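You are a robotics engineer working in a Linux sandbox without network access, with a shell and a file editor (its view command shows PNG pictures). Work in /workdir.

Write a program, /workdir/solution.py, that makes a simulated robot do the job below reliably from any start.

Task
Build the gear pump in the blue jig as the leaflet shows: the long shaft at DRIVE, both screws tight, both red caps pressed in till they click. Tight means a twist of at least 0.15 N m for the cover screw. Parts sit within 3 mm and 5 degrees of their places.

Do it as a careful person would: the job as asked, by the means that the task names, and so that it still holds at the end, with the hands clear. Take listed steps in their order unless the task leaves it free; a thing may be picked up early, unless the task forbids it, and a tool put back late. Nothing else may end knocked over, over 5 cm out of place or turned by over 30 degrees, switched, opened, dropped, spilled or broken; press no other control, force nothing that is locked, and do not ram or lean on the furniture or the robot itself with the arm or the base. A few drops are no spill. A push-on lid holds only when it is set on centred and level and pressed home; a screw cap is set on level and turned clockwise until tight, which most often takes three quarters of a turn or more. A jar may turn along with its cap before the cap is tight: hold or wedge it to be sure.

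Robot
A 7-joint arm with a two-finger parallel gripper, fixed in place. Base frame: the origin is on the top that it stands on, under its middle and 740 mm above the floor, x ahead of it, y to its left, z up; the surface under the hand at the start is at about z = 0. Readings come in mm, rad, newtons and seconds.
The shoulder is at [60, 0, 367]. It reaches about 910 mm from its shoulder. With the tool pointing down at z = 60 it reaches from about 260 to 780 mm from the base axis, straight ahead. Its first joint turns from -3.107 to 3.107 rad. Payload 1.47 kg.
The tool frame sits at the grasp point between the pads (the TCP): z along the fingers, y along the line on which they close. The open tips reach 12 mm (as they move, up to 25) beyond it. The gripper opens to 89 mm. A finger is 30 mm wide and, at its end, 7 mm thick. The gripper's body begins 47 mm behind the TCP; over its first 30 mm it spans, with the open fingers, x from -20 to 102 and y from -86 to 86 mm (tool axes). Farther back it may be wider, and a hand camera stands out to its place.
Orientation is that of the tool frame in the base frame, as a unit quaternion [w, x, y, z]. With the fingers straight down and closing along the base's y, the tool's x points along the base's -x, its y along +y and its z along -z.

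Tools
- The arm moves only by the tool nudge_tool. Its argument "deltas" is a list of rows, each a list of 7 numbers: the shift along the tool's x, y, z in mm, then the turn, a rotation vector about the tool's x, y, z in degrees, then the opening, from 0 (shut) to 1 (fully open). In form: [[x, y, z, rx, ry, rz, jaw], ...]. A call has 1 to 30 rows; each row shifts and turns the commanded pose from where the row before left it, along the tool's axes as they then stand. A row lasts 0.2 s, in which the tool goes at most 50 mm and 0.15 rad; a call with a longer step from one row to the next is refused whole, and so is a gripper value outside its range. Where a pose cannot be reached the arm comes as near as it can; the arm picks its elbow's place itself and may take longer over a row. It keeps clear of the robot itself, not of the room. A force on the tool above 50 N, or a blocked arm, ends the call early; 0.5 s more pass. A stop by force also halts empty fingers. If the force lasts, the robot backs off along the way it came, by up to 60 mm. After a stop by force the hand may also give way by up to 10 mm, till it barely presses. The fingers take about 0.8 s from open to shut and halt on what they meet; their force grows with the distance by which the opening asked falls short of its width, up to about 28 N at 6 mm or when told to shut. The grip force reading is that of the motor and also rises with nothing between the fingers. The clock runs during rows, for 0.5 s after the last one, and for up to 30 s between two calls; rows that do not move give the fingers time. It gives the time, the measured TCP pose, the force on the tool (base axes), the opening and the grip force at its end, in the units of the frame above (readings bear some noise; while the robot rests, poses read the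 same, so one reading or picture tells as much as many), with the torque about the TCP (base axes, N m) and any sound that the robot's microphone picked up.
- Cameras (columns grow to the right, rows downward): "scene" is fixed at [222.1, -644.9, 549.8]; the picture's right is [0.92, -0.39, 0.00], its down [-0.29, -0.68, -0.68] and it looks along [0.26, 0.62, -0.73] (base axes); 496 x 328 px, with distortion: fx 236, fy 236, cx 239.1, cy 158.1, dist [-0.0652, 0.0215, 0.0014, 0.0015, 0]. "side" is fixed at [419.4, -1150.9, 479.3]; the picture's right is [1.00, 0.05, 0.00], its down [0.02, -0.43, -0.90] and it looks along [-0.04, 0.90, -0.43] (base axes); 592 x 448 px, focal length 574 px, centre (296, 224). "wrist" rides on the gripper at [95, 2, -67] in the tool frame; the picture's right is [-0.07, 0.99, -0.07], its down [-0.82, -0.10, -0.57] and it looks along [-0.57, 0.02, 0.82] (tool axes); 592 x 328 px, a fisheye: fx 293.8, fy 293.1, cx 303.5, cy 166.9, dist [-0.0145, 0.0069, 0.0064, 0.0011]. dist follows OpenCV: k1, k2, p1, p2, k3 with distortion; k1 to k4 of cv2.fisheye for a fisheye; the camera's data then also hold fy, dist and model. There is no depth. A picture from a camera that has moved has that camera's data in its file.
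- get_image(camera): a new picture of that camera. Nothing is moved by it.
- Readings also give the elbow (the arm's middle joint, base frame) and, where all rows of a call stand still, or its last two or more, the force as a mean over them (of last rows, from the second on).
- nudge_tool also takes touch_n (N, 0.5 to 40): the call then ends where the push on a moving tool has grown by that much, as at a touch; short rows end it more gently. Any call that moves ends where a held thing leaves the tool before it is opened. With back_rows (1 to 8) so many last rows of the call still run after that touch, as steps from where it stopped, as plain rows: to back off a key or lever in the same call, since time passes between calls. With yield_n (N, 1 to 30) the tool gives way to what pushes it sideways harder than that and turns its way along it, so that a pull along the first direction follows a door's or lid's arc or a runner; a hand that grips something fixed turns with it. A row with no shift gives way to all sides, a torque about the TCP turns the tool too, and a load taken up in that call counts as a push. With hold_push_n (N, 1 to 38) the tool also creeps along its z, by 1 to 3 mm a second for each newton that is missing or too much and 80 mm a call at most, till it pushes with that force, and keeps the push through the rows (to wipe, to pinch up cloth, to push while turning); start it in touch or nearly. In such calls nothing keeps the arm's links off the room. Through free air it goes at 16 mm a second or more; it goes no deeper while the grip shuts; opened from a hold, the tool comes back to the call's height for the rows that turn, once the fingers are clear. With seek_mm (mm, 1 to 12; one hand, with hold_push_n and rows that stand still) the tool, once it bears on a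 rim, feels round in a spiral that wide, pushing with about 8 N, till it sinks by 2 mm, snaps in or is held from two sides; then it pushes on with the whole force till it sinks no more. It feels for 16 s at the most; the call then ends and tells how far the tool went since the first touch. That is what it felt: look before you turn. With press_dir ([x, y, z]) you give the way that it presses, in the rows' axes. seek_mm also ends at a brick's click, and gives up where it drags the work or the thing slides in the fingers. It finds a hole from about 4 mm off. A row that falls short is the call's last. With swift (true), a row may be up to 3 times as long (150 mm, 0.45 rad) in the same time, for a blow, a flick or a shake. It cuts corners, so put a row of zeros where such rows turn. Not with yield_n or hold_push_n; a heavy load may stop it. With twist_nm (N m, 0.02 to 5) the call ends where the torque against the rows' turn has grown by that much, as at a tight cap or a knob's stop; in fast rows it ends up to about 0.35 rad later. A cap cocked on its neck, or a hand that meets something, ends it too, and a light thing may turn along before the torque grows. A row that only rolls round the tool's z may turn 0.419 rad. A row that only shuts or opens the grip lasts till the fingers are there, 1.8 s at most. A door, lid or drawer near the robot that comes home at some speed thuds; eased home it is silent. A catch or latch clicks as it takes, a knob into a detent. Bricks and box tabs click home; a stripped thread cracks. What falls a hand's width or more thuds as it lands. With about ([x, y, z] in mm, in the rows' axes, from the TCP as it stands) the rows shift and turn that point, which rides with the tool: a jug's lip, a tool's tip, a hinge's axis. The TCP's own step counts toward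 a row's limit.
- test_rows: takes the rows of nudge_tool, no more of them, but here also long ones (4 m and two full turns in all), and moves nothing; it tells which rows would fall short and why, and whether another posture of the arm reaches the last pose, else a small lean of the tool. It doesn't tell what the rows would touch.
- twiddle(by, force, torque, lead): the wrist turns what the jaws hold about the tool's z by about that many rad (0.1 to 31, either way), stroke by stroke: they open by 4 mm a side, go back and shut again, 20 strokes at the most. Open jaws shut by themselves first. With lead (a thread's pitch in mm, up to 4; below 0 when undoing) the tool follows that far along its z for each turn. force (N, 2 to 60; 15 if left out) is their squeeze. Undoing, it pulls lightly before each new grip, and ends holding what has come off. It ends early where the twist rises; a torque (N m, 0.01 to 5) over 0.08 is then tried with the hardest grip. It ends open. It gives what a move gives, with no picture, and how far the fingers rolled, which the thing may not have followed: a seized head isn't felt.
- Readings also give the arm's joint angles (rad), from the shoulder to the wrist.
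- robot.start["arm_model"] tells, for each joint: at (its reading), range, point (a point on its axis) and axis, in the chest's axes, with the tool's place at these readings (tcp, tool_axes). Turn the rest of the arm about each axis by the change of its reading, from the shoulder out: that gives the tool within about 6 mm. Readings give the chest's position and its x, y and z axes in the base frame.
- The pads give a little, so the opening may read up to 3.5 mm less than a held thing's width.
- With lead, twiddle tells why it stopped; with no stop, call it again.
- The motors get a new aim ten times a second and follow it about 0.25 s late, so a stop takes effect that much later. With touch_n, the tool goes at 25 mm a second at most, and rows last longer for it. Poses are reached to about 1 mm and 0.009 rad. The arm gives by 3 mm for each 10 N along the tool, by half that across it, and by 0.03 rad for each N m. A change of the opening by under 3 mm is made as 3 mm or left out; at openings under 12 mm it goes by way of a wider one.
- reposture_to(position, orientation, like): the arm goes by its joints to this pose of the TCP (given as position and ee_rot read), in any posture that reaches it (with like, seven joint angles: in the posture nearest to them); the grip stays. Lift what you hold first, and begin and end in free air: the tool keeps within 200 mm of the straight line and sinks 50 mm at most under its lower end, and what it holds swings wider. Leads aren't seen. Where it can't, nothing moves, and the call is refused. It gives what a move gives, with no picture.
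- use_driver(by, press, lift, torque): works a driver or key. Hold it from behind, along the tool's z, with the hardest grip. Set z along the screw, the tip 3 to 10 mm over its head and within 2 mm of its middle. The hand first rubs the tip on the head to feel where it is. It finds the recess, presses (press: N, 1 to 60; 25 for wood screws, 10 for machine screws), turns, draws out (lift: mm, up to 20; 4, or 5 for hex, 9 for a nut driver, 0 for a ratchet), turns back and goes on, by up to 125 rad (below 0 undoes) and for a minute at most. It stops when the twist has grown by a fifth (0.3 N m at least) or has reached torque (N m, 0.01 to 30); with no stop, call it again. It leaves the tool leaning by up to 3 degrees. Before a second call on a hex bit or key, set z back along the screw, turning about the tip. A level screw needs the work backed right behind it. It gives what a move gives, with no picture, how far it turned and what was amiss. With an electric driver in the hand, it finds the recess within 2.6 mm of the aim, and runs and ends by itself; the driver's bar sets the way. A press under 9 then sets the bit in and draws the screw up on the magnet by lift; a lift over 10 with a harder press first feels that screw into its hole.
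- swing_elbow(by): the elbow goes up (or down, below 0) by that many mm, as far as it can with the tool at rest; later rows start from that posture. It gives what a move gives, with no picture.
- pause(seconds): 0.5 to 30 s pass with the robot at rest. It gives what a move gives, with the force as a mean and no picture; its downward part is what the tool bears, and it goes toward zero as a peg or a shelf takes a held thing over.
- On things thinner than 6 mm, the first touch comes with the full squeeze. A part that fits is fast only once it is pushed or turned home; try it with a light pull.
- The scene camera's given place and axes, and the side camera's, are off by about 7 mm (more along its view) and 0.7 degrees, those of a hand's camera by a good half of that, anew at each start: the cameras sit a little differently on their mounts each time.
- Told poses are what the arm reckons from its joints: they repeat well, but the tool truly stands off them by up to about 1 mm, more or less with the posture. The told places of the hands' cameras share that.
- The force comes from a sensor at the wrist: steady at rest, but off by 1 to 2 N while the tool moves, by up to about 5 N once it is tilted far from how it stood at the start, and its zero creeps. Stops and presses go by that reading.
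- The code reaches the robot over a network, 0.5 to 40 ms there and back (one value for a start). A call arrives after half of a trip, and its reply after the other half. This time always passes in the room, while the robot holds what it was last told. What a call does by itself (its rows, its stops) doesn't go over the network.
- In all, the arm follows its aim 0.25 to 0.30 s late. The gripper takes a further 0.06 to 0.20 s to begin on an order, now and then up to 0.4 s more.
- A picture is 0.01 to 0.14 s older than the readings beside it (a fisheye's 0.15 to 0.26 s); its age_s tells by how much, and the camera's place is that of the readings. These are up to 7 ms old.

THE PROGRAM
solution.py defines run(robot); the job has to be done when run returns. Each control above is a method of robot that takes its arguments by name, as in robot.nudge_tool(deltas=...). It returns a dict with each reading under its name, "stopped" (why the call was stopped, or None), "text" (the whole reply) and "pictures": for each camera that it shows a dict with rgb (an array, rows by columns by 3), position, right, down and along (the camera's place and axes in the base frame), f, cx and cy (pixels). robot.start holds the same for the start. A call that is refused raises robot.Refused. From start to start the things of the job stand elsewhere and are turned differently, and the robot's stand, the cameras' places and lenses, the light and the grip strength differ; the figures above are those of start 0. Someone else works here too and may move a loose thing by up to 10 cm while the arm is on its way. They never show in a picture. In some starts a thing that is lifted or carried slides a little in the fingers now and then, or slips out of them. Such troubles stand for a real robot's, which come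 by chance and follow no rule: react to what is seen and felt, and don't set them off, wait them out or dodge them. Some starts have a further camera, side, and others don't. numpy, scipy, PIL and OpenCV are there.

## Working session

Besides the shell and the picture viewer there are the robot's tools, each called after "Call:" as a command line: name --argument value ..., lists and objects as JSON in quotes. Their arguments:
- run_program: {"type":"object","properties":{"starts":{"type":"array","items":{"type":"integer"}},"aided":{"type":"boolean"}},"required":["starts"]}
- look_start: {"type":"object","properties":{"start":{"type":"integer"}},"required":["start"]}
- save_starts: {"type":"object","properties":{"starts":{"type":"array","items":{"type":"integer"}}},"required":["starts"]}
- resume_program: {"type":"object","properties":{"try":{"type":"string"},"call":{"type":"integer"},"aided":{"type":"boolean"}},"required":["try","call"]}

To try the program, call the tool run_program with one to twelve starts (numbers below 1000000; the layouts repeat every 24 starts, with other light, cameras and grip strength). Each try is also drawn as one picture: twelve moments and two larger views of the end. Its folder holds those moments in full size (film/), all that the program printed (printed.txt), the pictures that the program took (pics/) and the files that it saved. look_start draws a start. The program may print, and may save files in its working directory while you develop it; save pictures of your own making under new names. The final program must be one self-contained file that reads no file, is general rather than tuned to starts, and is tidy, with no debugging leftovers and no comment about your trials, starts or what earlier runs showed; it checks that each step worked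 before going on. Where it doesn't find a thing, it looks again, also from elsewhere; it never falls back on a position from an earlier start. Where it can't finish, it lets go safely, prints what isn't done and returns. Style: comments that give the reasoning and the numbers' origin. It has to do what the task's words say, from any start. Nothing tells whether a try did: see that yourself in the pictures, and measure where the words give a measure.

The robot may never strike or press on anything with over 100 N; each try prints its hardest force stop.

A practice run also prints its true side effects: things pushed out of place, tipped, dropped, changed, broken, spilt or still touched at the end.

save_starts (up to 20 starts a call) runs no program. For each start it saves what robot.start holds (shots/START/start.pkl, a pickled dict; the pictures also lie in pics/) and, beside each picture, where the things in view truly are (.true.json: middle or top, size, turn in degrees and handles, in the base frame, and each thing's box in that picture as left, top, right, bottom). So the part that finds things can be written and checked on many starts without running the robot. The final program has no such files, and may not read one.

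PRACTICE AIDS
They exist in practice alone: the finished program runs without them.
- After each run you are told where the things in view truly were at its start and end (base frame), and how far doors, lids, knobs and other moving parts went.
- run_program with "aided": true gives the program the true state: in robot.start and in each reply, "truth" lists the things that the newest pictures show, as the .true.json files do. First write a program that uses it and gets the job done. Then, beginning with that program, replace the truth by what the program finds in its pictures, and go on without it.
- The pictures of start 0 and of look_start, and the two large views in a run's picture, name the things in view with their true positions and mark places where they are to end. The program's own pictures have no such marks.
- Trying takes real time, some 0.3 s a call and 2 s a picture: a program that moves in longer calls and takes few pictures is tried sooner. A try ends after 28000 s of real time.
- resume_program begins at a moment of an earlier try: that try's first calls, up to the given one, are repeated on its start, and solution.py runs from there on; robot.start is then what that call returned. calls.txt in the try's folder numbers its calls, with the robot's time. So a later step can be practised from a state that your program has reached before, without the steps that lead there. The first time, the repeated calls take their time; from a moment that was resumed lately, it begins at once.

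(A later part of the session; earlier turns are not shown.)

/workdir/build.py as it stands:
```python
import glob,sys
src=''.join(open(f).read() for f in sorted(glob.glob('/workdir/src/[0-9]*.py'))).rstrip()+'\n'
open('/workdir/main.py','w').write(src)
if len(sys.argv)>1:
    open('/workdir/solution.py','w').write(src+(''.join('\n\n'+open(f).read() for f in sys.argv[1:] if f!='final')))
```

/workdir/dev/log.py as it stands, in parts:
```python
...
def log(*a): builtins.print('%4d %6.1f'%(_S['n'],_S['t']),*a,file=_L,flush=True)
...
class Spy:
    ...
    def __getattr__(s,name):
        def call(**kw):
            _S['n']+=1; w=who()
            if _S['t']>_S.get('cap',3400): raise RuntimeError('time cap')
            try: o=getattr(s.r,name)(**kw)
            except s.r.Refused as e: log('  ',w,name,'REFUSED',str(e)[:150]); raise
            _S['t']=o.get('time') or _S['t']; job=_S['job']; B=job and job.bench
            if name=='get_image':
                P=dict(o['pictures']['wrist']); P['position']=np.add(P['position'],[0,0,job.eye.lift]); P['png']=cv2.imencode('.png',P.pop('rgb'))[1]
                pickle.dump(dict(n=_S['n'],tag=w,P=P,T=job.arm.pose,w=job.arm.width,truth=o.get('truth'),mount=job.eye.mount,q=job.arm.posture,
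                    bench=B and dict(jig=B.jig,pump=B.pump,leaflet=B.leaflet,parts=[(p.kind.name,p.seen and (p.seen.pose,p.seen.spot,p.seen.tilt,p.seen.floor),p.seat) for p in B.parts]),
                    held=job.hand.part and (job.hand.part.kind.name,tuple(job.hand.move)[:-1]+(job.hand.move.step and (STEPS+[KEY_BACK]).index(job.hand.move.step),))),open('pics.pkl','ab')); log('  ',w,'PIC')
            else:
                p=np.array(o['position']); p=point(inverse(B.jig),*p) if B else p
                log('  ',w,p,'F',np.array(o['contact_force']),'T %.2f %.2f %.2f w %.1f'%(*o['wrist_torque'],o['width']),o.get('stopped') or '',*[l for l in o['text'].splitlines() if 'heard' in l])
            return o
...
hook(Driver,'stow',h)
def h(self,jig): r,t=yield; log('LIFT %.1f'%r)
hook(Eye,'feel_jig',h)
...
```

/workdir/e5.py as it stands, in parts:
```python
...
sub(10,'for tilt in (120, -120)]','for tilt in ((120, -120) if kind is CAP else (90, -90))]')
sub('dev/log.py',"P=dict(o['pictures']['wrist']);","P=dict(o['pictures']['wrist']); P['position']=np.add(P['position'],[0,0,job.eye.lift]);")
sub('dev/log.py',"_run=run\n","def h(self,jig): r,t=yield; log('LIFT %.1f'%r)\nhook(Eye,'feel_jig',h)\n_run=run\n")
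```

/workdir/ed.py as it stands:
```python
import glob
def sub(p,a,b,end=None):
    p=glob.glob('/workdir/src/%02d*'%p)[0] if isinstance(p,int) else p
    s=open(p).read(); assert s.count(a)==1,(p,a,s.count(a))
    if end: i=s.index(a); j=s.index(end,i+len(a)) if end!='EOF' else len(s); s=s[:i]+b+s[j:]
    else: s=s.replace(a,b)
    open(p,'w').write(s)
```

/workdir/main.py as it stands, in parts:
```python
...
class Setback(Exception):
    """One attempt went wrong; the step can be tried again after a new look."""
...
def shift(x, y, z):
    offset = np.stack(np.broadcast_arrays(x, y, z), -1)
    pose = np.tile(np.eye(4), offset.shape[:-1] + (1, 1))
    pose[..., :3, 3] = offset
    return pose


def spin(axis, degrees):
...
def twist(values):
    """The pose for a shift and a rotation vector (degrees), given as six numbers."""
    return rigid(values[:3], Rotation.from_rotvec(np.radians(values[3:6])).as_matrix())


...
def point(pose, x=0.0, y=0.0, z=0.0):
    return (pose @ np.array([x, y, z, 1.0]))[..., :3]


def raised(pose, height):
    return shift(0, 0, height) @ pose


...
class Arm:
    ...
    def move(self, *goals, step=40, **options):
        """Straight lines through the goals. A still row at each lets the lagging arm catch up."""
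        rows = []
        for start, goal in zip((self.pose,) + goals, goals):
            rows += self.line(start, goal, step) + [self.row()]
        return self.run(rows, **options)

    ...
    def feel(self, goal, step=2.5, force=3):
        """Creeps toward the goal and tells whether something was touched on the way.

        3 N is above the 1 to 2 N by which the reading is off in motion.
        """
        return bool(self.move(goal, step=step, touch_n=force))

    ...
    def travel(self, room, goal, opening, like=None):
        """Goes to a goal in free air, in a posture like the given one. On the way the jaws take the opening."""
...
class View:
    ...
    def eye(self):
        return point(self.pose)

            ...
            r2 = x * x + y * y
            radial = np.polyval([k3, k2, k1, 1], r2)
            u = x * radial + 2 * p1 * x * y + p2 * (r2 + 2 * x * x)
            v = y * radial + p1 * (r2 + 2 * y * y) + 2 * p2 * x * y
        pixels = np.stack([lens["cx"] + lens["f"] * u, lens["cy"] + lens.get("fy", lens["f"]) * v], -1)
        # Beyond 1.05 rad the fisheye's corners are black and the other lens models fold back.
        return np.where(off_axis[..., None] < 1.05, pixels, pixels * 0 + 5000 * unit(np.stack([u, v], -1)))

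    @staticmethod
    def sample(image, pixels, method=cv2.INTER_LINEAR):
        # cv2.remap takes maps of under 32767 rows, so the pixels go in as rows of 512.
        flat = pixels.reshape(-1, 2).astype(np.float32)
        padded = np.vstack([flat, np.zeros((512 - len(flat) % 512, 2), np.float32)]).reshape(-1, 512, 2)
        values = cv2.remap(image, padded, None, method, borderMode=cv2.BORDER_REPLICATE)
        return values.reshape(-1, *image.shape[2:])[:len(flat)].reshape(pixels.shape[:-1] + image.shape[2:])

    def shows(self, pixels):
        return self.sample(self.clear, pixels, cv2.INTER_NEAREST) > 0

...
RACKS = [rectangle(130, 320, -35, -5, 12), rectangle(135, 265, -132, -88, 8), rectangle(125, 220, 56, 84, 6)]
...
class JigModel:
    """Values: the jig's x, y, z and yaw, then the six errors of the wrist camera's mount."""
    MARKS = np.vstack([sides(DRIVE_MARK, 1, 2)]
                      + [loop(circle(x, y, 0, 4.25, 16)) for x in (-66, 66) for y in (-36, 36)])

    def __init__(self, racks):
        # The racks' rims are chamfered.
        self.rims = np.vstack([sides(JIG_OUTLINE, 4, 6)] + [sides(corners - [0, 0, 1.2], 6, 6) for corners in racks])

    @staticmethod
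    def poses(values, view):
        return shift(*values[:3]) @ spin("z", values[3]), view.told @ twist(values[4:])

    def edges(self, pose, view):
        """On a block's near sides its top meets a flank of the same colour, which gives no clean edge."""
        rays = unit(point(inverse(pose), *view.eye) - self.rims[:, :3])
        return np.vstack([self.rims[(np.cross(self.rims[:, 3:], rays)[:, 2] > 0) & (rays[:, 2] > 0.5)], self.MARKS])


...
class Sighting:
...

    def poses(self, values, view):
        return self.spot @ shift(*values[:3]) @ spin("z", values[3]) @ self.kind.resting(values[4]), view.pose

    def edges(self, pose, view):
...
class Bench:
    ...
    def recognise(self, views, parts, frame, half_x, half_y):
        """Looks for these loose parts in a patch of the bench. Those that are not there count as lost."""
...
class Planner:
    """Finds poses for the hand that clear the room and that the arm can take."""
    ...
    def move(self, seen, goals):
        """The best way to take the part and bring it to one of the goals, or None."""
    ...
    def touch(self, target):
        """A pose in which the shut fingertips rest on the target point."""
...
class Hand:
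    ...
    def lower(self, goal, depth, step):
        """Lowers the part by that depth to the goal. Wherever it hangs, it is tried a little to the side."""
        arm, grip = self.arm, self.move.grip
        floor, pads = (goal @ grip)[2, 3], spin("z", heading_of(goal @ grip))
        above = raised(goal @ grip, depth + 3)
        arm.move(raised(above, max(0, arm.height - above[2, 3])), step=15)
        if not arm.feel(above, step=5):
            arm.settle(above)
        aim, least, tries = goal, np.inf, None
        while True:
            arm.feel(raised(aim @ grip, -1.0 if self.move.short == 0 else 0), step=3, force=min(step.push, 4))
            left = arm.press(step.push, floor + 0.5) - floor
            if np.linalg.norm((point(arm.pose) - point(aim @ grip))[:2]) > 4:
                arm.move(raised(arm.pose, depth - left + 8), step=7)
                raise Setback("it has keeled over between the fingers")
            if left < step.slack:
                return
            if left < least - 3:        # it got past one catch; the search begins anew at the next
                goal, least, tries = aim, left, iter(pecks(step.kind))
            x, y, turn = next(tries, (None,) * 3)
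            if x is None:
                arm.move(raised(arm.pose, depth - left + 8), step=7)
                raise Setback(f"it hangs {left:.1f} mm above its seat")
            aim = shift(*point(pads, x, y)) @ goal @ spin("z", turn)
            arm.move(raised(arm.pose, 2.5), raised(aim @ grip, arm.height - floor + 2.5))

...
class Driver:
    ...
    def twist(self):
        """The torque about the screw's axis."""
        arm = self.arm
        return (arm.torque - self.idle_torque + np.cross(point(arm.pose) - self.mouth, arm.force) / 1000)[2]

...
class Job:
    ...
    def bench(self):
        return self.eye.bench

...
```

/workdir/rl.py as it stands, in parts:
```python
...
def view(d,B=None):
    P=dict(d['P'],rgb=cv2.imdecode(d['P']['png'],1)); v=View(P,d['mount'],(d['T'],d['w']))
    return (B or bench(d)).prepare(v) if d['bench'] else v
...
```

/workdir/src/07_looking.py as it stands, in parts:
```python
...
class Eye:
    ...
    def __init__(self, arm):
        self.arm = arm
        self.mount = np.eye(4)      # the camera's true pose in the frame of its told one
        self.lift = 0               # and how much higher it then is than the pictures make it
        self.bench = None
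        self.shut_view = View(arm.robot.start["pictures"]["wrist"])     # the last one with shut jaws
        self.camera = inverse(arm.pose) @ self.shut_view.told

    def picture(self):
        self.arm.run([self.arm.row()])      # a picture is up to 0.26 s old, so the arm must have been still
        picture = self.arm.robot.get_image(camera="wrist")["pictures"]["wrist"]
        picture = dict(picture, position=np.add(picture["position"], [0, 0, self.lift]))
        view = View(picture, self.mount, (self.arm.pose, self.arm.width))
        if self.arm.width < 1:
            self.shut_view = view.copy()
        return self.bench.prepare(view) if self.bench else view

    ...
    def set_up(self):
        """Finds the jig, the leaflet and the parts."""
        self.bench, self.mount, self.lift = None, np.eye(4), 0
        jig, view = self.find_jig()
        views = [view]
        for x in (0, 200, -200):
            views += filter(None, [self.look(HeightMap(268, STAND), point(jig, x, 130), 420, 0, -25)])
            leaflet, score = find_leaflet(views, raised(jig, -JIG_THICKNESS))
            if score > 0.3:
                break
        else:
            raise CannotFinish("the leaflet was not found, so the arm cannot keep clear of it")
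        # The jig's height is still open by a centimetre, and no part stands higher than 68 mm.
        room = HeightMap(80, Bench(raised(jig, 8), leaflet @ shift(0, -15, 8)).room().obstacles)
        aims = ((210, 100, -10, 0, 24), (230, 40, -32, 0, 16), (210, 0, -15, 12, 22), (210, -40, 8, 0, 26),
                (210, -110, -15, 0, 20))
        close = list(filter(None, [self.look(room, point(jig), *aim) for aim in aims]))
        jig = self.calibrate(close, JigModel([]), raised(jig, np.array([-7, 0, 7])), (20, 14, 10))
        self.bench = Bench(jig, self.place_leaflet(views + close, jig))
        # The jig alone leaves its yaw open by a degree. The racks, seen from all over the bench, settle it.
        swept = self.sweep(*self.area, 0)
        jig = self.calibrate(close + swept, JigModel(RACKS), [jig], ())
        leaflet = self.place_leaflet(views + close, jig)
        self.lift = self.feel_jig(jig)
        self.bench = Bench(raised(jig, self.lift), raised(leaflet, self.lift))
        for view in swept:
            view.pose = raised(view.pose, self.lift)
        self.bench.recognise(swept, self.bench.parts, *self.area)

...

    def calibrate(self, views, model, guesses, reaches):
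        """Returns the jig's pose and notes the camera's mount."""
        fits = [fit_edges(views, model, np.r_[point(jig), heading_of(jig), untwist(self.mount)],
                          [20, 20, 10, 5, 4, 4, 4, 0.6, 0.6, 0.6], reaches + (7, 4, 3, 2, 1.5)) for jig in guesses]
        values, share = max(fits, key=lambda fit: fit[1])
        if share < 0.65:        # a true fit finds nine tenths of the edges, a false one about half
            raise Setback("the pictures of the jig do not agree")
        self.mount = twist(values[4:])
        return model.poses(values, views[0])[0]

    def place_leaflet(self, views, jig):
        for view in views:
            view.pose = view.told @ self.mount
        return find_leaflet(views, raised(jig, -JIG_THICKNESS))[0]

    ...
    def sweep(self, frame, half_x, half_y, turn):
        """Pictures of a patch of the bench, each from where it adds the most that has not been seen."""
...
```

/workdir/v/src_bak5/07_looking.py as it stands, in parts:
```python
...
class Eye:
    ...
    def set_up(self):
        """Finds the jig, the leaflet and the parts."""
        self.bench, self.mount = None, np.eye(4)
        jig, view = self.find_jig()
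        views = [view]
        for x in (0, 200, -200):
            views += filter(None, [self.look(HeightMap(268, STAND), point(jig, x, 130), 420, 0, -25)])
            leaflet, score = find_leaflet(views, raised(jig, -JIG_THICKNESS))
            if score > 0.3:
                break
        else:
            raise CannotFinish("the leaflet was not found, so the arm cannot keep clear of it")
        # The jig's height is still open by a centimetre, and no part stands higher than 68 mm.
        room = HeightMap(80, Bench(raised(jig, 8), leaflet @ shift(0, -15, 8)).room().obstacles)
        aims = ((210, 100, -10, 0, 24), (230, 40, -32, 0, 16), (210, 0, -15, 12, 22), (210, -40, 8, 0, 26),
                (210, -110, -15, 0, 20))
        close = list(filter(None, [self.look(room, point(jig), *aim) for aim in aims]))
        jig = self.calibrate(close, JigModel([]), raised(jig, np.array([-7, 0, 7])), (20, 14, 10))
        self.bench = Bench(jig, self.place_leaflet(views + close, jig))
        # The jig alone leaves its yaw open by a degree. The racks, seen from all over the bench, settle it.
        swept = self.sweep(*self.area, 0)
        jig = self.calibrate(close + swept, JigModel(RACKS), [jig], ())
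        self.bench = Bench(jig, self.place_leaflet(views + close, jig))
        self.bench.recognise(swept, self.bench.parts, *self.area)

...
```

```bash
cd /workdir && cat > /tmp/e.py <<'EOF'
from ed import sub
sub(7,'''        self.lift = 0               # and how much higher it then is than the pictures make it
''','')
sub(7,'''        picture = dict(picture, position=np.add(picture["position"], [0, 0, self.lift]))
''','')
sub(7,'self.bench, self.mount, self.lift = None, np.eye(4), 0','self.bench, self.mount = None, np.eye(4)')
sub(7,'''        # The jig alone leaves its yaw open''','''        height = self.feel_jig(jig)
        # The jig alone leaves its yaw open by a degree. The racks, seen from all over the bench, settle it.
        swept = self.sweep(*self.area, 0)
        jig = self.calibrate(close + swept, JigModel(RACKS, height), [jig], ())
        self.bench = Bench(jig, self.place_leaflet(views + close, jig))
        self.bench.recognise(swept, self.bench.parts, *self.area)

    def feel_jig(self, jig):
        """The height of the jig's top by touch. The pictures confuse it with the camera's own by up to 3 mm."""
        arm, room = self.arm, self.bench.room()
        tool = Planner(arm, room).touch(point(jig))
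        arm.travel(room, raised(tool, 80), 0)
        arm.move(raised(tool, 15), step=20)
        touched = arm.feel(raised(tool, -7), step=3)
        error = arm.height - tool[2, 3]
        arm.move(raised(tool, 80))
        if not touched or abs(error) > 5:
            raise Setback("the jig was not felt where it was seen")
        return jig[2, 3] + error

''','    def calibrate')
sub(4,'''    """Values: the jig's x, y, z and yaw, then the six errors of the wrist camera's mount."""''','''    """Values: the jig's x, y, z (unless its height is given) and yaw, then the six errors of the camera's mount."""''')
sub(4,'''    def __init__(self, racks):
''','''    def __init__(self, racks, height=None):
        self.height = height
''')
sub(4,'''    @staticmethod
    def poses(values, view):
        return shift(*values[:3]) @ spin("z", values[3]), view.told @ twist(values[4:])''','''    def poses(self, values, view):
        x, y, z, yaw = values[:4]
        return shift(x, y, z if self.height is None else self.height) @ spin("z", yaw), view.told @ twist(values[4:])''')
sub('dev/log.py',"P['position']=np.add(P['position'],[0,0,job.eye.lift]); ","")
sub('dev/log.py',"log('LIFT %.1f'%r)","log('LIFT %.1f'%(r-jig[2,3]))")
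sub(9,'''            arm.feel(raised(aim @ grip, -1.0 if self.move.short == 0 else 0), step=3, force=min(step.push, 4))
''','''            # A stop comes 0.25 s late. Where the part may catch it creeps, or it would be knocked askew in the fingers.
            end, force = -1.0 if self.move.short == 0 else 0, min(step.push, 4)
            if not arm.feel(raised(aim @ grip, max(end, arm.height - floor - 6)), step=1, force=force):
                arm.feel(raised(aim @ grip, end), step=3, force=force)
''')
EOF
PYTHONPATH=. python3 /tmp/e.py; python3 build.py dev/log.py; grep -n "lift" src/07_looking.py
```

```text
(no output)
```

Call:
run_program --starts '[48,50,52,53,54,55,56,57,58,59]'

```text
start 48: the program ran to its end; ended at 1234 s after 845 calls; force stops 0; side effects: none; picture: runs/044_start48/film.png
truly, at the start (base frame, mm): pump end plate middle [342.0, -153.0, 9.0], turned 149.0 degrees; pump housing middle [196.0, -393.0, 9.0], turned -89.0 degrees; drive gear middle [283.0, -495.0, 34.0], turned 156.0 degrees; idler gear middle [419.0, -570.0, 27.0], turned -46.0 degrees; pump cover middle [159.0, -193.0, 9.0], turned -30.0 degrees; bearing bush middle [317.0, -226.0, 7.0], turned 28.0 degrees; pump dowel middle [435.0, -456.0, 25.0], turned -46.0 degrees; bearing bush middle [330.0, -565.0, 7.0], turned -9.0 degrees; pump dowel middle [466.0, -488.0, 25.0], turned -46.0 degrees; cover screw middle [445.0, -400.0, 5.0], turned -140.0 degrees; cover screw middle [480.0, -621.0, 5.0], turned 113.0 degrees; port cap middle [425.0, -273.0, 8.0], turned 129.0 degrees; port cap middle [525.0, -420.0, 18.0], turned -46.0 degrees; leaflet middle [598.0, -152.0, 132.0], turned -40.0 degrees; yellow hex key middle [608.0, -500.0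, 62.0], turned -46.0 degrees
truly, at the end (base frame, mm): pump end plate middle [340.0, -327.0, 19.0], turned 133.0 degrees; pump housing middle [339.0, -327.0, 37.0], turned -47.0 degrees; drive gear middle [331.0, -318.0, 50.0], turned -159.0 degrees; idler gear middle [348.0, -336.0, 37.0], turned -25.0 degrees; pump cover middle [339.0, -327.0, 55.0], turned -47.0 degrees; bearing bush middle [331.0, -318.0, 21.0], turned 58.0 degrees; pump dowel middle [305.0, -314.0, 35.0], turned -56.0 degrees; bearing bush middle [348.0, -336.0, 21.0], turned 4.0 degrees; pump dowel middle [374.0, -340.0, 35.0], turned -44.0 degrees; cover screw middle [351.0, -362.0, 46.0], turned -128.0 degrees; cover screw middle [329.0, -292.0, 46.0], turned 104.0 degrees; port cap middle [327.0, -339.0, 64.0], turned -132.0 degrees; port cap middle [352.0, -315.0, 64.0], turned 30.0 degrees; leaflet middle [598.0, -152.0, 132.0], turned -40.0 degrees; yellow hex key middle [608.0, -499.0, 62.0], turned -46.0 degrees
[843] The pump is built.

start 50: the program ran to its end; ended at 1451 s after 953 calls; force stops 0; side effects: none; picture: runs/044_start50/film.png
truly, at the start (base frame, mm): pump end plate middle [179.0, -274.0, 1.0], turned -44.0 degrees; pump housing middle [222.0, -380.0, 1.0], turned -122.0 degrees; drive gear middle [323.0, -632.0, 3.0], turned -35.0 degrees; idler gear middle [383.0, -471.0, 13.0], turned -42.0 degrees; pump cover middle [276.0, -118.0, 1.0], turned 50.0 degrees; bearing bush middle [367.0, -228.0, -1.0], turned 25.0 degrees; pump dowel middle [422.0, -450.0, 17.0], turned -43.0 degrees; bearing bush middle [147.0, -132.0, -1.0], turned 16.0 degrees; pump dowel middle [455.0, -480.0, 17.0], turned -43.0 degrees; cover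 screw middle [487.0, -509.0, 20.0], turned -43.0 degrees; cover screw middle [520.0, -539.0, 20.0], turned -43.0 degrees; port cap middle [495.0, -297.0, 0.0], turned -121.0 degrees; port cap middle [523.0, -468.0, 0.0], turned -59.0 degrees
truly, at the end (base frame, mm): pump end plate middle [319.0, -327.0, 11.0], turned -43.0 degrees; pump housing middle [319.0, -327.0, 29.0], turned -43.0 degrees; drive gear middle [310.0, -318.0, 42.0], turned 97.0 degrees; idler gear middle [328.0, -335.0, 29.0], turned -20.0 degrees; pump cover middle [319.0, -326.0, 47.0], turned -43.0 degrees; bearing bush middle [310.0, -318.0, 13.0], turned 10.0 degrees; pump dowel middle [284.0, -316.0, 27.0], turned -45.0 degrees; bearing bush middle [328.0, -335.0, 13.0], turned 16.0 degrees; pump dowel middle [354.0, -337.0, 27.0], turned -45.0 degrees; cover screw middle [332.0, -361.0, 38.0], turned -66.0 degrees; cover screw middle [306.0, -293.0, 38.0], turned 121.0 degrees; port cap middle [307.0, -339.0, 56.0], turned -142.0 degrees; port cap middle [331.0, -314.0, 56.0], turned 5.0 degrees; leaflet middle [556.0, -122.0, 125.0], turned -44.0 degrees; yellow hex key middle [598.0, -483.0, 54.0], turned -43.0 degrees
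[396] drive gear: it does not seem to be where it was
[489] cover: it does not seem to be where it was
[951] The pump is built.

start 52: the program ran to its end; ended at 1747 s after 1170 calls; force stops 0; side effects: none; picture: runs/044_start52/film.png
truly, at the start (base frame, mm): pump end plate middle [214.0, -288.0, 2.0], turned 146.0 degrees; pump housing middle [397.0, -269.0, 2.0], turned 124.0 degrees; drive gear middle [398.0, -421.0, 6.0], turned 133.0 degrees; idler gear middle [431.0, -536.0, 14.0], turned 67.0 degrees; pump cover middle [231.0, -446.0, 2.0], turned -7.0 degrees; bearing bush middle [233.0, -153.0, 0.0], turned 87.0 degrees; pump dowel middle [441.0, -469.0, 18.0], turned -49.0 degrees; bearing bush middle [339.0, -414.0, 0.0], turned 33.0 degrees; pump dowel middle [470.0, -502.0, 18.0], turned -49.0 degrees; cover screw middle [542.0, -520.0, -2.0], turned 8.0 degrees; cover screw middle [549.0, -650.0, -2.0], turned -176.0 degrees; port cap middle [501.0, -264.0, 1.0], turned 65.0 degrees; port cap middle [586.0, -422.0, 1.0], turned -61.0 degrees
truly, at the end (base frame, mm): pump end plate middle [351.0, -336.0, 12.0], turned 131.0 degrees; pump housing middle [351.0, -336.0, 30.0], turned 131.0 degrees; drive gear middle [343.0, -326.0, 43.0], turned -11.0 degrees; idler gear middle [359.0, -345.0, 30.0], turned 74.0 degrees; pump cover middle [351.0, -336.0, 48.0], turned -49.0 degrees; bearing bush middle [359.0, -345.0, 14.0], turned 78.0 degrees; pump dowel middle [317.0, -321.0, 28.0], turned -49.0 degrees; bearing bush middle [343.0, -327.0, 14.0], turned 114.0 degrees; pump dowel middle [385.0, -350.0, 28.0], turned -49.0 degrees; cover screw middle [361.0, -371.0, 39.0], turned -159.0 degrees; cover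 screw middle [342.0, -301.0, 39.0], turned 176.0 degrees; port cap middle [338.0, -347.0, 57.0], turned -150.0 degrees; port cap middle [364.0, -324.0, 57.0], turned 52.0 degrees; leaflet middle [621.0, -175.0, 126.0], turned -52.0 degrees; yellow hex key middle [612.0, -519.0, 55.0], turned -49.0 degrees
[369] drive gear: it does not seem to be where it was
[388] drive gear: the part slipped out of the fingers
[600] screw: the part slipped out of the fingers
[1168] The pump is built.

start 53: the program ran to its end; ended at 2005 s after 1321 calls; force stops 0; side effects: none; picture: runs/044_start53/film.png
truly, at the start (base frame, mm): pump end plate middle [348.0, -131.0, 4.0], turned -112.0 degrees; pump housing middle [137.0, -200.0, 4.0], turned 35.0 degrees; drive gear middle [260.0, -497.0, 29.0], turned 168.0 degrees; idler gear middle [301.0, -539.0, 16.0], turned 49.0 degrees; pump cover middle [202.0, -374.0, 4.0], turned -146.0 degrees; bearing bush middle [345.0, -262.0, 2.0], turned 178.0 degrees; pump dowel middle [378.0, -406.0, 20.0], turned -46.0 degrees; bearing bush middle [262.0, -96.0, 2.0], turned -85.0 degrees; pump dowel middle [409.0, -438.0, 20.0], turned -46.0 degrees; cover screw middle [411.0, -539.0, 0.0], turned -33.0 degrees; cover screw middle [349.0, -597.0, 0.0], turned -125.0 degrees; port cap middle [454.0, -316.0, 3.0], turned 58.0 degrees; port cap middle [410.0, -375.0, 3.0], turned -70.0 degrees; leaflet middle [452.0, 13.0, 128.0], turned -46.0 degrees; yellow hex key middle [551.0, -449.0, 57.0], turned -46.0 degrees
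truly, at the end (base frame, mm): pump end plate middle [282.0, -278.0, 14.0], turned -46.0 degrees; pump housing middle [281.0, -278.0, 32.0], turned 134.0 degrees; drive gear middle [273.0, -269.0, 45.0], turned -141.0 degrees; idler gear middle [290.0, -287.0, 32.0], turned 68.0 degrees; pump cover middle [281.0, -277.0, 50.0], turned -46.0 degrees; bearing bush middle [273.0, -269.0, 16.0], turned 81.0 degrees; pump dowel middle [247.0, -265.0, 30.0], turned -42.0 degrees; bearing bush middle [290.0, -287.0, 16.0], turned -136.0 degrees; pump dowel middle [316.0, -290.0, 30.0], turned -35.0 degrees; cover screw middle [293.0, -313.0, 41.0], turned -162.0 degrees; cover screw middle [271.0, -243.0, 41.0], turned 16.0 degrees; port cap middle [269.0, -290.0, 59.0], turned -106.0 degrees; port cap middle [294.0, -265.0, 59.0], turned -38.0 degrees; leaflet middle [452.0, 13.0, 128.0], turned -46.0 degrees; yellow hex key middle [552.0, -449.0, 57.0], turned -46.0 degrees
[467] cover: it does not seem to be where it was
[897] tightening the screws: the key does not find its hole
[1254] cap: it hangs 4.2 mm above its seat
[1319] The pump is built.

start 54: the program ran to its end; ended at 1393 s after 909 calls; force stops 0; side effects: none; picture: runs/044_start54/film.png
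truly, at the start (base frame, mm): pump end plate middle [206.0, -340.0, 1.0], turned 127.0 degrees; pump housing middle [159.0, -208.0, 1.0], turned -36.0 degrees; drive gear middle [361.0, -460.0, 26.0], turned -164.0 degrees; idler gear middle [393.0, -576.0, 6.0], turned 130.0 degrees; pump cover middle [317.0, -127.0, 1.0], turned 167.0 degrees; bearing bush middle [343.0, -412.0, -1.0], turned 46.0 degrees; pump dowel middle [453.0, -424.0, 17.0], turned -44.0 degrees; bearing bush middle [235.0, -245.0, -1.0], turned 49.0 degrees; pump dowel middle [485.0, -454.0, 17.0], turned -44.0 degrees; cover screw middle [517.0, -485.0, 20.0], turned -44.0 degrees; cover screw middle [506.0, -603.0, -3.0], turned 126.0 degrees; port cap middle [540.0, -270.0, 0.0], turned 62.0 degrees; port cap middle [591.0, -323.0, 0.0], turned 67.0 degrees; yellow hex key middle [628.0, -460.0, 54.0], turned -44.0 degrees; leaflet middle [510.0, -43.0, 125.0], turned -43.0 degrees
truly, at the end (base frame, mm): pump end plate middle [352.0, -299.0, 11.0], turned 136.0 degrees; pump housing middle [352.0, -299.0, 29.0], turned -44.0 degrees; drive gear middle [343.0, -291.0, 42.0], turned -127.0 degrees; idler gear middle [361.0, -308.0, 29.0], turned 20.0 degrees; pump cover middle [352.0, -299.0, 47.0], turned -44.0 degrees; bearing bush middle [361.0, -308.0, 13.0], turned 51.0 degrees; pump dowel middle [318.0, -288.0, 27.0], turned -44.0 degrees; bearing bush middle [343.0, -291.0, 13.0], turned 49.0 degrees; pump dowel middle [387.0, -311.0, 27.0], turned -44.0 degrees; cover screw middle [365.0, -334.0, 38.0], turned 21.0 degrees; cover screw middle [340.0, -265.0, 38.0], turned 99.0 degrees; port cap middle [340.0, -312.0, 56.0], turned -135.0 degrees; port cap middle [364.0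, -287.0, 56.0], turned -27.0 degrees; leaflet middle [510.0, -43.0, 125.0], turned -43.0 degrees; yellow hex key middle [628.0, -459.0, 54.0], turned -44.0 degrees
[438] cover: it does not seem to be where it was
[907] The pump is built.

start 55: the program ran to its end; ended at 1342 s after 893 calls; force stops 0; side effects: none; picture: runs/044_start55/film.png
truly, at the start (base frame, mm): pump end plate middle [537.0, 114.0, 8.0], turned 124.0 degrees; pump housing middle [609.0, -126.0, 8.0], turned 158.0 degrees; drive gear middle [708.0, -207.0, 32.0], turned -144.0 degrees; idler gear middle [867.0, -117.0, 19.0], turned -109.0 degrees; pump cover middle [356.0, -16.0, 7.0], turned 4.0 degrees; bearing bush middle [513.0, -137.0, 6.0], turned 104.0 degrees; pump dowel middle [712.0, -21.0, 24.0], turned 2.0 degrees; bearing bush middle [641.0, 12.0, 6.0], turned -163.0 degrees; pump dowel middle [756.0, -19.0, 24.0], turned 2.0 degrees; cover screw middle [790.0, 32.0, 4.0], turned -40.0 degrees; cover screw middle [859.0, 29.0, 4.0], turned -76.0 degrees; port cap middle [659.0, -41.0, 7.0], turned 98.0 degrees; port cap middle [745.0, 70.0, 17.0], turned 2.0 degrees; leaflet middle [529.0, 329.0, 131.0], turned -2.0 degrees
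truly, at the end (base frame, mm): pump end plate middle [552.0, -7.0, 18.0], turned -178.0 degrees; pump housing middle [552.0, -7.0, 36.0], turned -178.0 degrees; drive gear middle [539.0, -7.0, 48.0], turned -98.0 degrees; idler gear middle [564.0, -6.0, 35.0], turned -61.0 degrees; pump cover middle [552.0, -7.0, 53.0], turned 2.0 degrees; bearing bush middle [540.0, -7.0, 20.0], turned 118.0 degrees; pump dowel middle [520.0, -24.0, 34.0], turned 2.0 degrees; bearing bush middle [565.0, -6.0, 20.0], turned -162.0 degrees; pump dowel middle [585.0, 10.0, 34.0], turned 1.0 degrees; cover screw middle [586.0, -22.0, 45.0], turned -126.0 degrees; cover screw middle [519.0, 8.0, 45.0], turned -175.0 degrees; port cap middle [552.0, -24.0, 63.0], turned -90.0 degrees; port cap middle [551.0, 11.0, 63.0], turned 22.0 degrees; leaflet middle [529.0, 329.0, 131.0], turned -2.0 degrees; yellow hex key middle [860.0, 79.0, 61.0], turned 2.0 degrees
[891] The pump is built.

start 56: the program ran to its end; ended at 418 s after 250 calls; force stops 0; side effects: none; picture: runs/044_start56/film.png
truly, at the start (base frame, mm): pump end plate middle [222.0, -197.0, -1.0], turned -44.0 degrees; pump housing middle [276.0, -376.0, -1.0], turned 88.0 degrees; drive gear middle [303.0, -505.0, 24.0], turned 34.0 degrees; idler gear middle [439.0, -597.0, 11.0], turned 116.0 degrees; pump cover middle [311.0, -122.0, -1.0], turned -60.0 degrees; bearing bush middle [105.0, -250.0, -3.0], turned 117.0 degrees; pump dowel middle [436.0, -401.0, 15.0], turned -47.0 degrees; bearing bush middle [328.0, 29.0, -3.0], turned -42.0 degrees; pump dowel middle [466.0, -434.0, 15.0], turned -47.0 degrees; cover screw middle [352.0, -578.0, -5.0], turned -154.0 degrees; cover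 screw middle [506.0, -597.0, -5.0], turned 131.0 degrees; port cap middle [458.0, -319.0, -2.0], turned 118.0 degrees; port cap middle [506.0, -381.0, -2.0], turned 118.0 degrees; yellow hex key middle [608.0, -448.0, 52.0], turned -47.0 degrees
truly, at the end (base frame, mm): pump end plate middle [280.0, -185.0, 6.0], turned -44.0 degrees; pump housing middle [276.0, -376.0, -1.0], turned 88.0 degrees; drive gear middle [303.0, -505.0, 24.0], turned 34.0 degrees; idler gear middle [439.0, -597.0, 11.0], turned 116.0 degrees; pump cover middle [311.0, -122.0, -1.0], turned -60.0 degrees; bearing bush middle [105.0, -250.0, -3.0], turned 117.0 degrees; pump dowel middle [436.0, -401.0, 15.0], turned -47.0 degrees; bearing bush middle [328.0, 29.0, -3.0], turned -42.0 degrees; pump dowel middle [466.0, -434.0, 15.0], turned -47.0 degrees; cover screw middle [352.0, -578.0, -5.0], turned -154.0 degrees; cover screw middle [506.0, -597.0, -5.0], turned 131.0 degrees; port cap middle [458.0, -319.0, -2.0], turned 118.0 degrees; port cap middle [506.0, -381.0, -2.0], turned 118.0 degrees; leaflet middle [622.0, -125.0, 123.0], turned -65.0 degrees
[105] end plate: the part slipped out of the fingers
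[125] end plate: the part slipped out of the fingers
[148] end plate: it does not seem to be where it was
[164] end plate: the fingers met something on their way down
[178] end plate: it does not seem to be where it was
[193] end plate: the fingers met something on their way down
[209] end plate: it does not seem to be where it was
[231] end plate: the fingers met something on their way down
[240] end plate: the fingers can neither take the part nor shove it
[248] end plate: the fingers can neither take the part nor shove it
[248] Stopped: end plate: no success in 10 attempts. Not done: end plate, bush, bush, dowel, dowel, housing, drive gear, idler gear, cover, screw, screw, cap, cap.

start 57: the program ran to its end; ended at 2781 s after 2086 calls; force stops 0; side effects: none; picture: runs/044_start57/film.png
truly, at the start (base frame, mm): pump end plate middle [449.0, -181.0, 7.0], turned -31.0 degrees; pump housing middle [257.0, -169.0, 7.0], turned -71.0 degrees; drive gear middle [393.0, -426.0, 32.0], turned 165.0 degrees; idler gear middle [599.0, -584.0, 14.0], turned -85.0 degrees; pump cover middle [300.0, -345.0, 7.0], turned -71.0 degrees; bearing bush middle [415.0, -501.0, 5.0], turned 152.0 degrees; pump dowel middle [541.0, -407.0, 23.0], turned -40.0 degrees; bearing bush middle [290.0, -253.0, 5.0], turned 149.0 degrees; pump dowel middle [574.0, -435.0, 23.0], turned -40.0 degrees; cover screw middle [570.0, -485.0, 3.0], turned -94.0 degrees; cover screw middle [667.0, -526.0, 3.0], turned -48.0 degrees; port cap middle [536.0, -356.0, 6.0], turned 23.0 degrees; port cap middle [626.0, -361.0, 16.0], turned -40.0 degrees; leaflet middle [574.0, 0.0, 130.0], turned -33.0 degrees; yellow hex key middle [717.0, -431.0, 60.0], turned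 -40.0 degrees
truly, at the end (base frame, mm): pump end plate middle [430.0, -290.0, 17.0], turned -40.0 degrees; pump housing middle [430.0, -291.0, 35.0], turned -40.0 degrees; drive gear middle [421.0, -283.0, 48.0], turned -159.0 degrees; idler gear middle [440.0, -299.0, 35.0], turned -47.0 degrees; pump cover middle [430.0, -291.0, 53.0], turned -40.0 degrees; bearing bush middle [440.0, -298.0, 19.0], turned 171.0 degrees; pump dowel middle [395.0, -282.0, 33.0], turned -31.0 degrees; bearing bush middle [421.0, -282.0, 19.0], turned 156.0 degrees; pump dowel middle [466.0, -299.0, 33.0], turned 9.0 degrees; cover screw middle [446.0, -324.0, 44.0], turned 135.0 degrees; cover screw middle [415.0, -257.0, 44.0], turned 128.0 degrees; port cap middle [419.0, -304.0, 62.0], turned -120.0 degrees; port cap middle [441.0, -278.0, 62.0], turned -19.0 degrees; leaflet middle [574.0, 0.0, 130.0], turned -33.0 degrees; yellow hex key middle [717.0, -431.0, 60.0], turned -40.0 degrees
[266] dowel: the part slipped out of the fingers
[288] dowel: it does not seem to be where it was
[571] screw: it has keeled over between the fingers
[600] screw: the part slipped out of the fingers
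[624] screw: the fingers can neither take the part nor shove it
[632] screw: the fingers can neither take the part nor shove it
[657] screw: the part slipped out of the fingers
[676] screw: the part slipped out of the fingers
[701] screw: the fingers can neither take the part nor shove it
[726] screw: the fingers can neither take the part nor shove it
[797] screw: the fingers can neither take the part nor shove it
[805] screw: the fingers can neither take the part nor shove it
[813] screw: the fingers can neither take the part nor shove it
[1423] tightening the screws: the key has slid in the fingers and is taken anew
[2084] The pump is built.

start 58: the program ran to its end; ended at 865 s after 639 calls; force stops 0; side effects: none; picture: runs/044_start58/film.png
truly, at the start (base frame, mm): pump end plate middle [220.0, -191.0, 2.0], turned -30.0 degrees; pump housing middle [224.0, -392.0, 2.0], turned -124.0 degrees; drive gear middle [360.0, -495.0, 33.0], turned -50.0 degrees; idler gear middle [322.0, -553.0, 14.0], turned 137.0 degrees; pump cover middle [446.0, -230.0, 2.0], turned -47.0 degrees; bearing bush middle [365.0, -235.0, 0.0], turned -51.0 degrees; pump dowel middle [422.0, -428.0, 18.0], turned -50.0 degrees; bearing bush middle [271.0, -524.0, 0.0], turned 32.0 degrees; pump dowel middle [450.0, -462.0, 18.0], turned -50.0 degrees; cover screw middle [457.0, -617.0, -2.0], turned -129.0 degrees; cover screw middle [577.0, -595.0, -2.0], turned -164.0 degrees; port cap middle [544.0, -299.0, 1.0], turned 164.0 degrees; port cap middle [569.0, -345.0, 1.0], turned 87.0 degrees; leaflet middle [607.0, -120.0, 125.0], turned -45.0 degrees
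truly, at the end (base frame, mm): pump end plate middle [334.0, -294.0, 12.0], turned -50.0 degrees; pump housing middle [333.0, -293.0, 30.0], turned -50.0 degrees; drive gear middle [325.0, -284.0, 43.0], turned -5.0 degrees; idler gear middle [342.0, -303.0, 30.0], turned 177.0 degrees; pump cover middle [333.0, -293.0, 48.0], turned -50.0 degrees; bearing bush middle [326.0, -284.0, 14.0], turned -132.0 degrees; pump dowel middle [300.0, -279.0, 28.0], turned -44.0 degrees; bearing bush middle [342.0, -303.0, 14.0], turned 53.0 degrees; pump dowel middle [367.0, -308.0, 28.0], turned -37.0 degrees; cover screw middle [343.0, -329.0, 44.0], turned 164.0 degrees; cover screw middle [432.0, -211.0, -2.0], turned 121.0 degrees; port cap middle [544.0, -299.0, 1.0], turned 164.0 degrees; port cap middle [569.0, -345.0, 1.0], turned 87.0 degrees; leaflet middle [607.0, -120.0, 125.0], turned -45.0 degrees; yellow hex key middle [592.0, -482.0, 55.0], turned -50.0 degrees
[311] housing: it does not seem to be where it was
[532] screw: the bench top was not felt under the part
[538] screw: the bench top was not felt under the part
[553] screw: the bench top was not felt under the part
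[559] screw: the bench top was not felt under the part
[565] screw: the bench top was not felt under the part
[571] screw: the bench top was not felt under the part
[586] screw: the bench top was not felt under the part
[592] screw: the bench top was not felt under the part
[607] screw: the bench top was not felt under the part
[613] screw: the bench top was not felt under the part
[613] Stopped: screw: no success in 10 attempts. Not done: screw, screw, cap, cap.
[628] putting the part down: the bench top was not felt under the part
[634] putting the part down: the bench top was not felt under the part

start 59: the program ran to its end; ended at 1346 s after 902 calls; force stops 0; side effects: none; picture: runs/044_start59/film.png
truly, at the start (base frame, mm): pump end plate middle [341.0, -204.0, 3.0], turned -54.0 degrees; pump housing middle [111.0, -291.0, 3.0], turned -44.0 degrees; drive gear middle [230.0, -509.0, 28.0], turned -115.0 degrees; idler gear middle [413.0, -646.0, 15.0], turned 71.0 degrees; pump cover middle [166.0, -377.0, 3.0], turned -117.0 degrees; bearing bush middle [299.0, -444.0, 1.0], turned -14.0 degrees; pump dowel middle [416.0, -462.0, 19.0], turned -44.0 degrees; bearing bush middle [192.0, -457.0, 1.0], turned 102.0 degrees; pump dowel middle [448.0, -492.0, 19.0], turned -44.0 degrees; cover screw middle [417.0, -527.0, -1.0], turned 119.0 degrees; cover screw middle [552.0, -623.0, -1.0], turned -82.0 degrees; port cap middle [445.0, -269.0, 2.0], turned 3.0 degrees; port cap middle [448.0, -326.0, 2.0], turned 71.0 degrees
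truly, at the end (base frame, mm): pump end plate middle [315.0, -337.0, 13.0], turned -44.0 degrees; pump housing middle [315.0, -336.0, 31.0], turned -44.0 degrees; drive gear middle [306.0, -328.0, 44.0], turned -57.0 degrees; idler gear middle [324.0, -345.0, 31.0], turned 96.0 degrees; pump cover middle [315.0, -336.0, 49.0], turned -44.0 degrees; bearing bush middle [306.0, -328.0, 15.0], turned -10.0 degrees; pump dowel middle [280.0, -325.0, 29.0], turned -51.0 degrees; bearing bush middle [324.0, -345.0, 15.0], turned 123.0 degrees; pump dowel middle [350.0, -348.0, 29.0], turned -47.0 degrees; cover screw middle [328.0, -371.0, 40.0], turned -155.0 degrees; cover screw middle [302.0, -302.0, 40.0], turned -38.0 degrees; port cap middle [303.0, -349.0, 58.0], turned -133.0 degrees; port cap middle [327.0, -323.0, 58.0], turned -4.0 degrees; leaflet middle [533.0, -117.0, 127.0], turned -42.0 degrees; yellow hex key middle [590.0, -498.0, 56.0], turned -43.0 degrees
[900] The pump is built.
```

```bash
cd /workdir; W=170 ./ev 044_start56 88 250 | grep -v PUMP; python3 rl.py 044_start56 $(grep " PIC" runs/044_start56/log.txt | awk '$1>105&&$1<165{print $1}' | sed -n '1p;4p;5p;8p')
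```

```text
 88 118.2 RECOGNISE 14 views 26s end plate [-136.5 -39.5 -1.] T0 ev14.3; housing [32.2 -120.6 -1.] T0 ev14.9; cover [-130.4 77.3 -2.] T0 ev14.1; drive gear [145.9 -188. 2
 96 160.6 RECOGNISE 2 views 0s end plate [-136.2 -39.5 -1.] T0 ev13.9
 96 160.6 MOVE end plate 0s seat=(0, 0, 0) pick h-176 l7 place h-180 l7 w54.0 open64.0 short-0.0 [-1.5 0. 10.1] [0. 0. 0.]
 105 173.9 PRINT end plate: the part slipped out of the fingers
 114 187.5 RECOGNISE 2 views 0s end plate [-136.9 -39. -1.] T0 ev13.6
 114 187.5 MOVE end plate 0s seat=(0, 0, 0) pick h-177 l7 place h-180 l7 w54.0 open64.0 short-0.0 [-1.5 0. 10.1] [0. 0. 0.]
 125 204.5 PRINT end plate: the part slipped out of the fingers
 133 212.0 RECOGNISE 2 views 0s end plate [-86.5 -21.9 -1.] T0 ev1.7
 141 227.0 RECOGNISE 2 views 0s end plate [-81.1 -18.6 -1.] T0 ev5.4
 141 227.0 MOVE end plate 0s seat=(0, 0, 0) pick h175 l0 place h-180 l0 w54.0 open64.0 short-0.0 [-0. 0. 16.1] [0. 0. 0.]
 148 235.7 PRINT end plate: it does not seem to be where it was
 156 248.0 RECOGNISE 2 views 0s end plate [-81.7 1.9 -1.] T0 ev4.3
 156 248.0 MOVE end plate 0s seat=(0, 0, 0) pick h-177 l0 place h-180 l0 w54.0 open61.0 short-0.0 [-0. 0. 16.1] [0. 0. 0.]
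 164 259.0 PRINT end plate: the fingers met something on their way down
 172 273.6 RECOGNISE 2 views 0s end plate [-83.8 -12.3 -1.] T0 ev7.1
 172 273.6 MOVE end plate 1s seat=(0, 0, 0) pick h-179 l28 place h-180 l28 w54.0 open64.0 short-0.0 [10. 0. 9.] [0. 0. 0.]
 178 281.8 PRINT end plate: it does not seem to be where it was
 186 295.4 RECOGNISE 2 views 0s end plate [-91.2 -9.1 -1.] T0 ev4.6
 186 295.4 MOVE end plate 1s seat=(0, 0, 0) pick h-174 l28 place h-180 l28 w54.0 open64.0 short-0.0 [10. 0. 9.] [0. 0. 0.]
 193 306.1 PRINT end plate: the fingers met something on their way down
 202 318.1 RECOGNISE 2 views 0s end plate [-89.8 -28.7 -1.] T0 ev3.5
 202 318.1 MOVE end plate 0s seat=(0, 0, 0) pick h180 l0 place h-180 l0 w54.0 open64.0 short-0.0 [8. 0. 8.1] [0. 0. 0.]
 209 326.5 PRINT end plate: it does not seem to be where it was
 217 337.2 RECOGNISE 2 views 0s end plate [-97.7 1. -1.] T0 ev3.9
 225 349.6 RECOGNISE 2 views 1s end plate [-97.7 -0.7 -1.] T0 ev4.9
 225 349.6 MOVE end plate 0s seat=(0, 0, 0) pick h-180 l0 place h-180 l0 w54.0 open57.2 short-0.0 [8. 0. 8.1] [0. 0. 0.]
 231 357.4 PRINT end plate: the fingers met something on their way down
 240 372.4 RECOGNISE 2 views 0s end plate [-106.3 11.2 -1.] T0 ev8.9
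 240 372.4 MOVE none 0s
 240 372.4 PRINT end plate: the fingers can neither take the part nor shove it
 248 400.6 RECOGNISE 2 views 0s end plate [-106.5 12.3 -1.] T0 ev8.6
 248 400.6 MOVE none 0s
 248 400.6 PRINT end plate: the fingers can neither take the part nor shove it
 248 400.6 PRINT Stopped: end plate: no success in 10 attempts. Not done: end plate, bush, bush, dowel, dowel, housing, drive gear, idler gear, cover, screw, screw, cap, 
```

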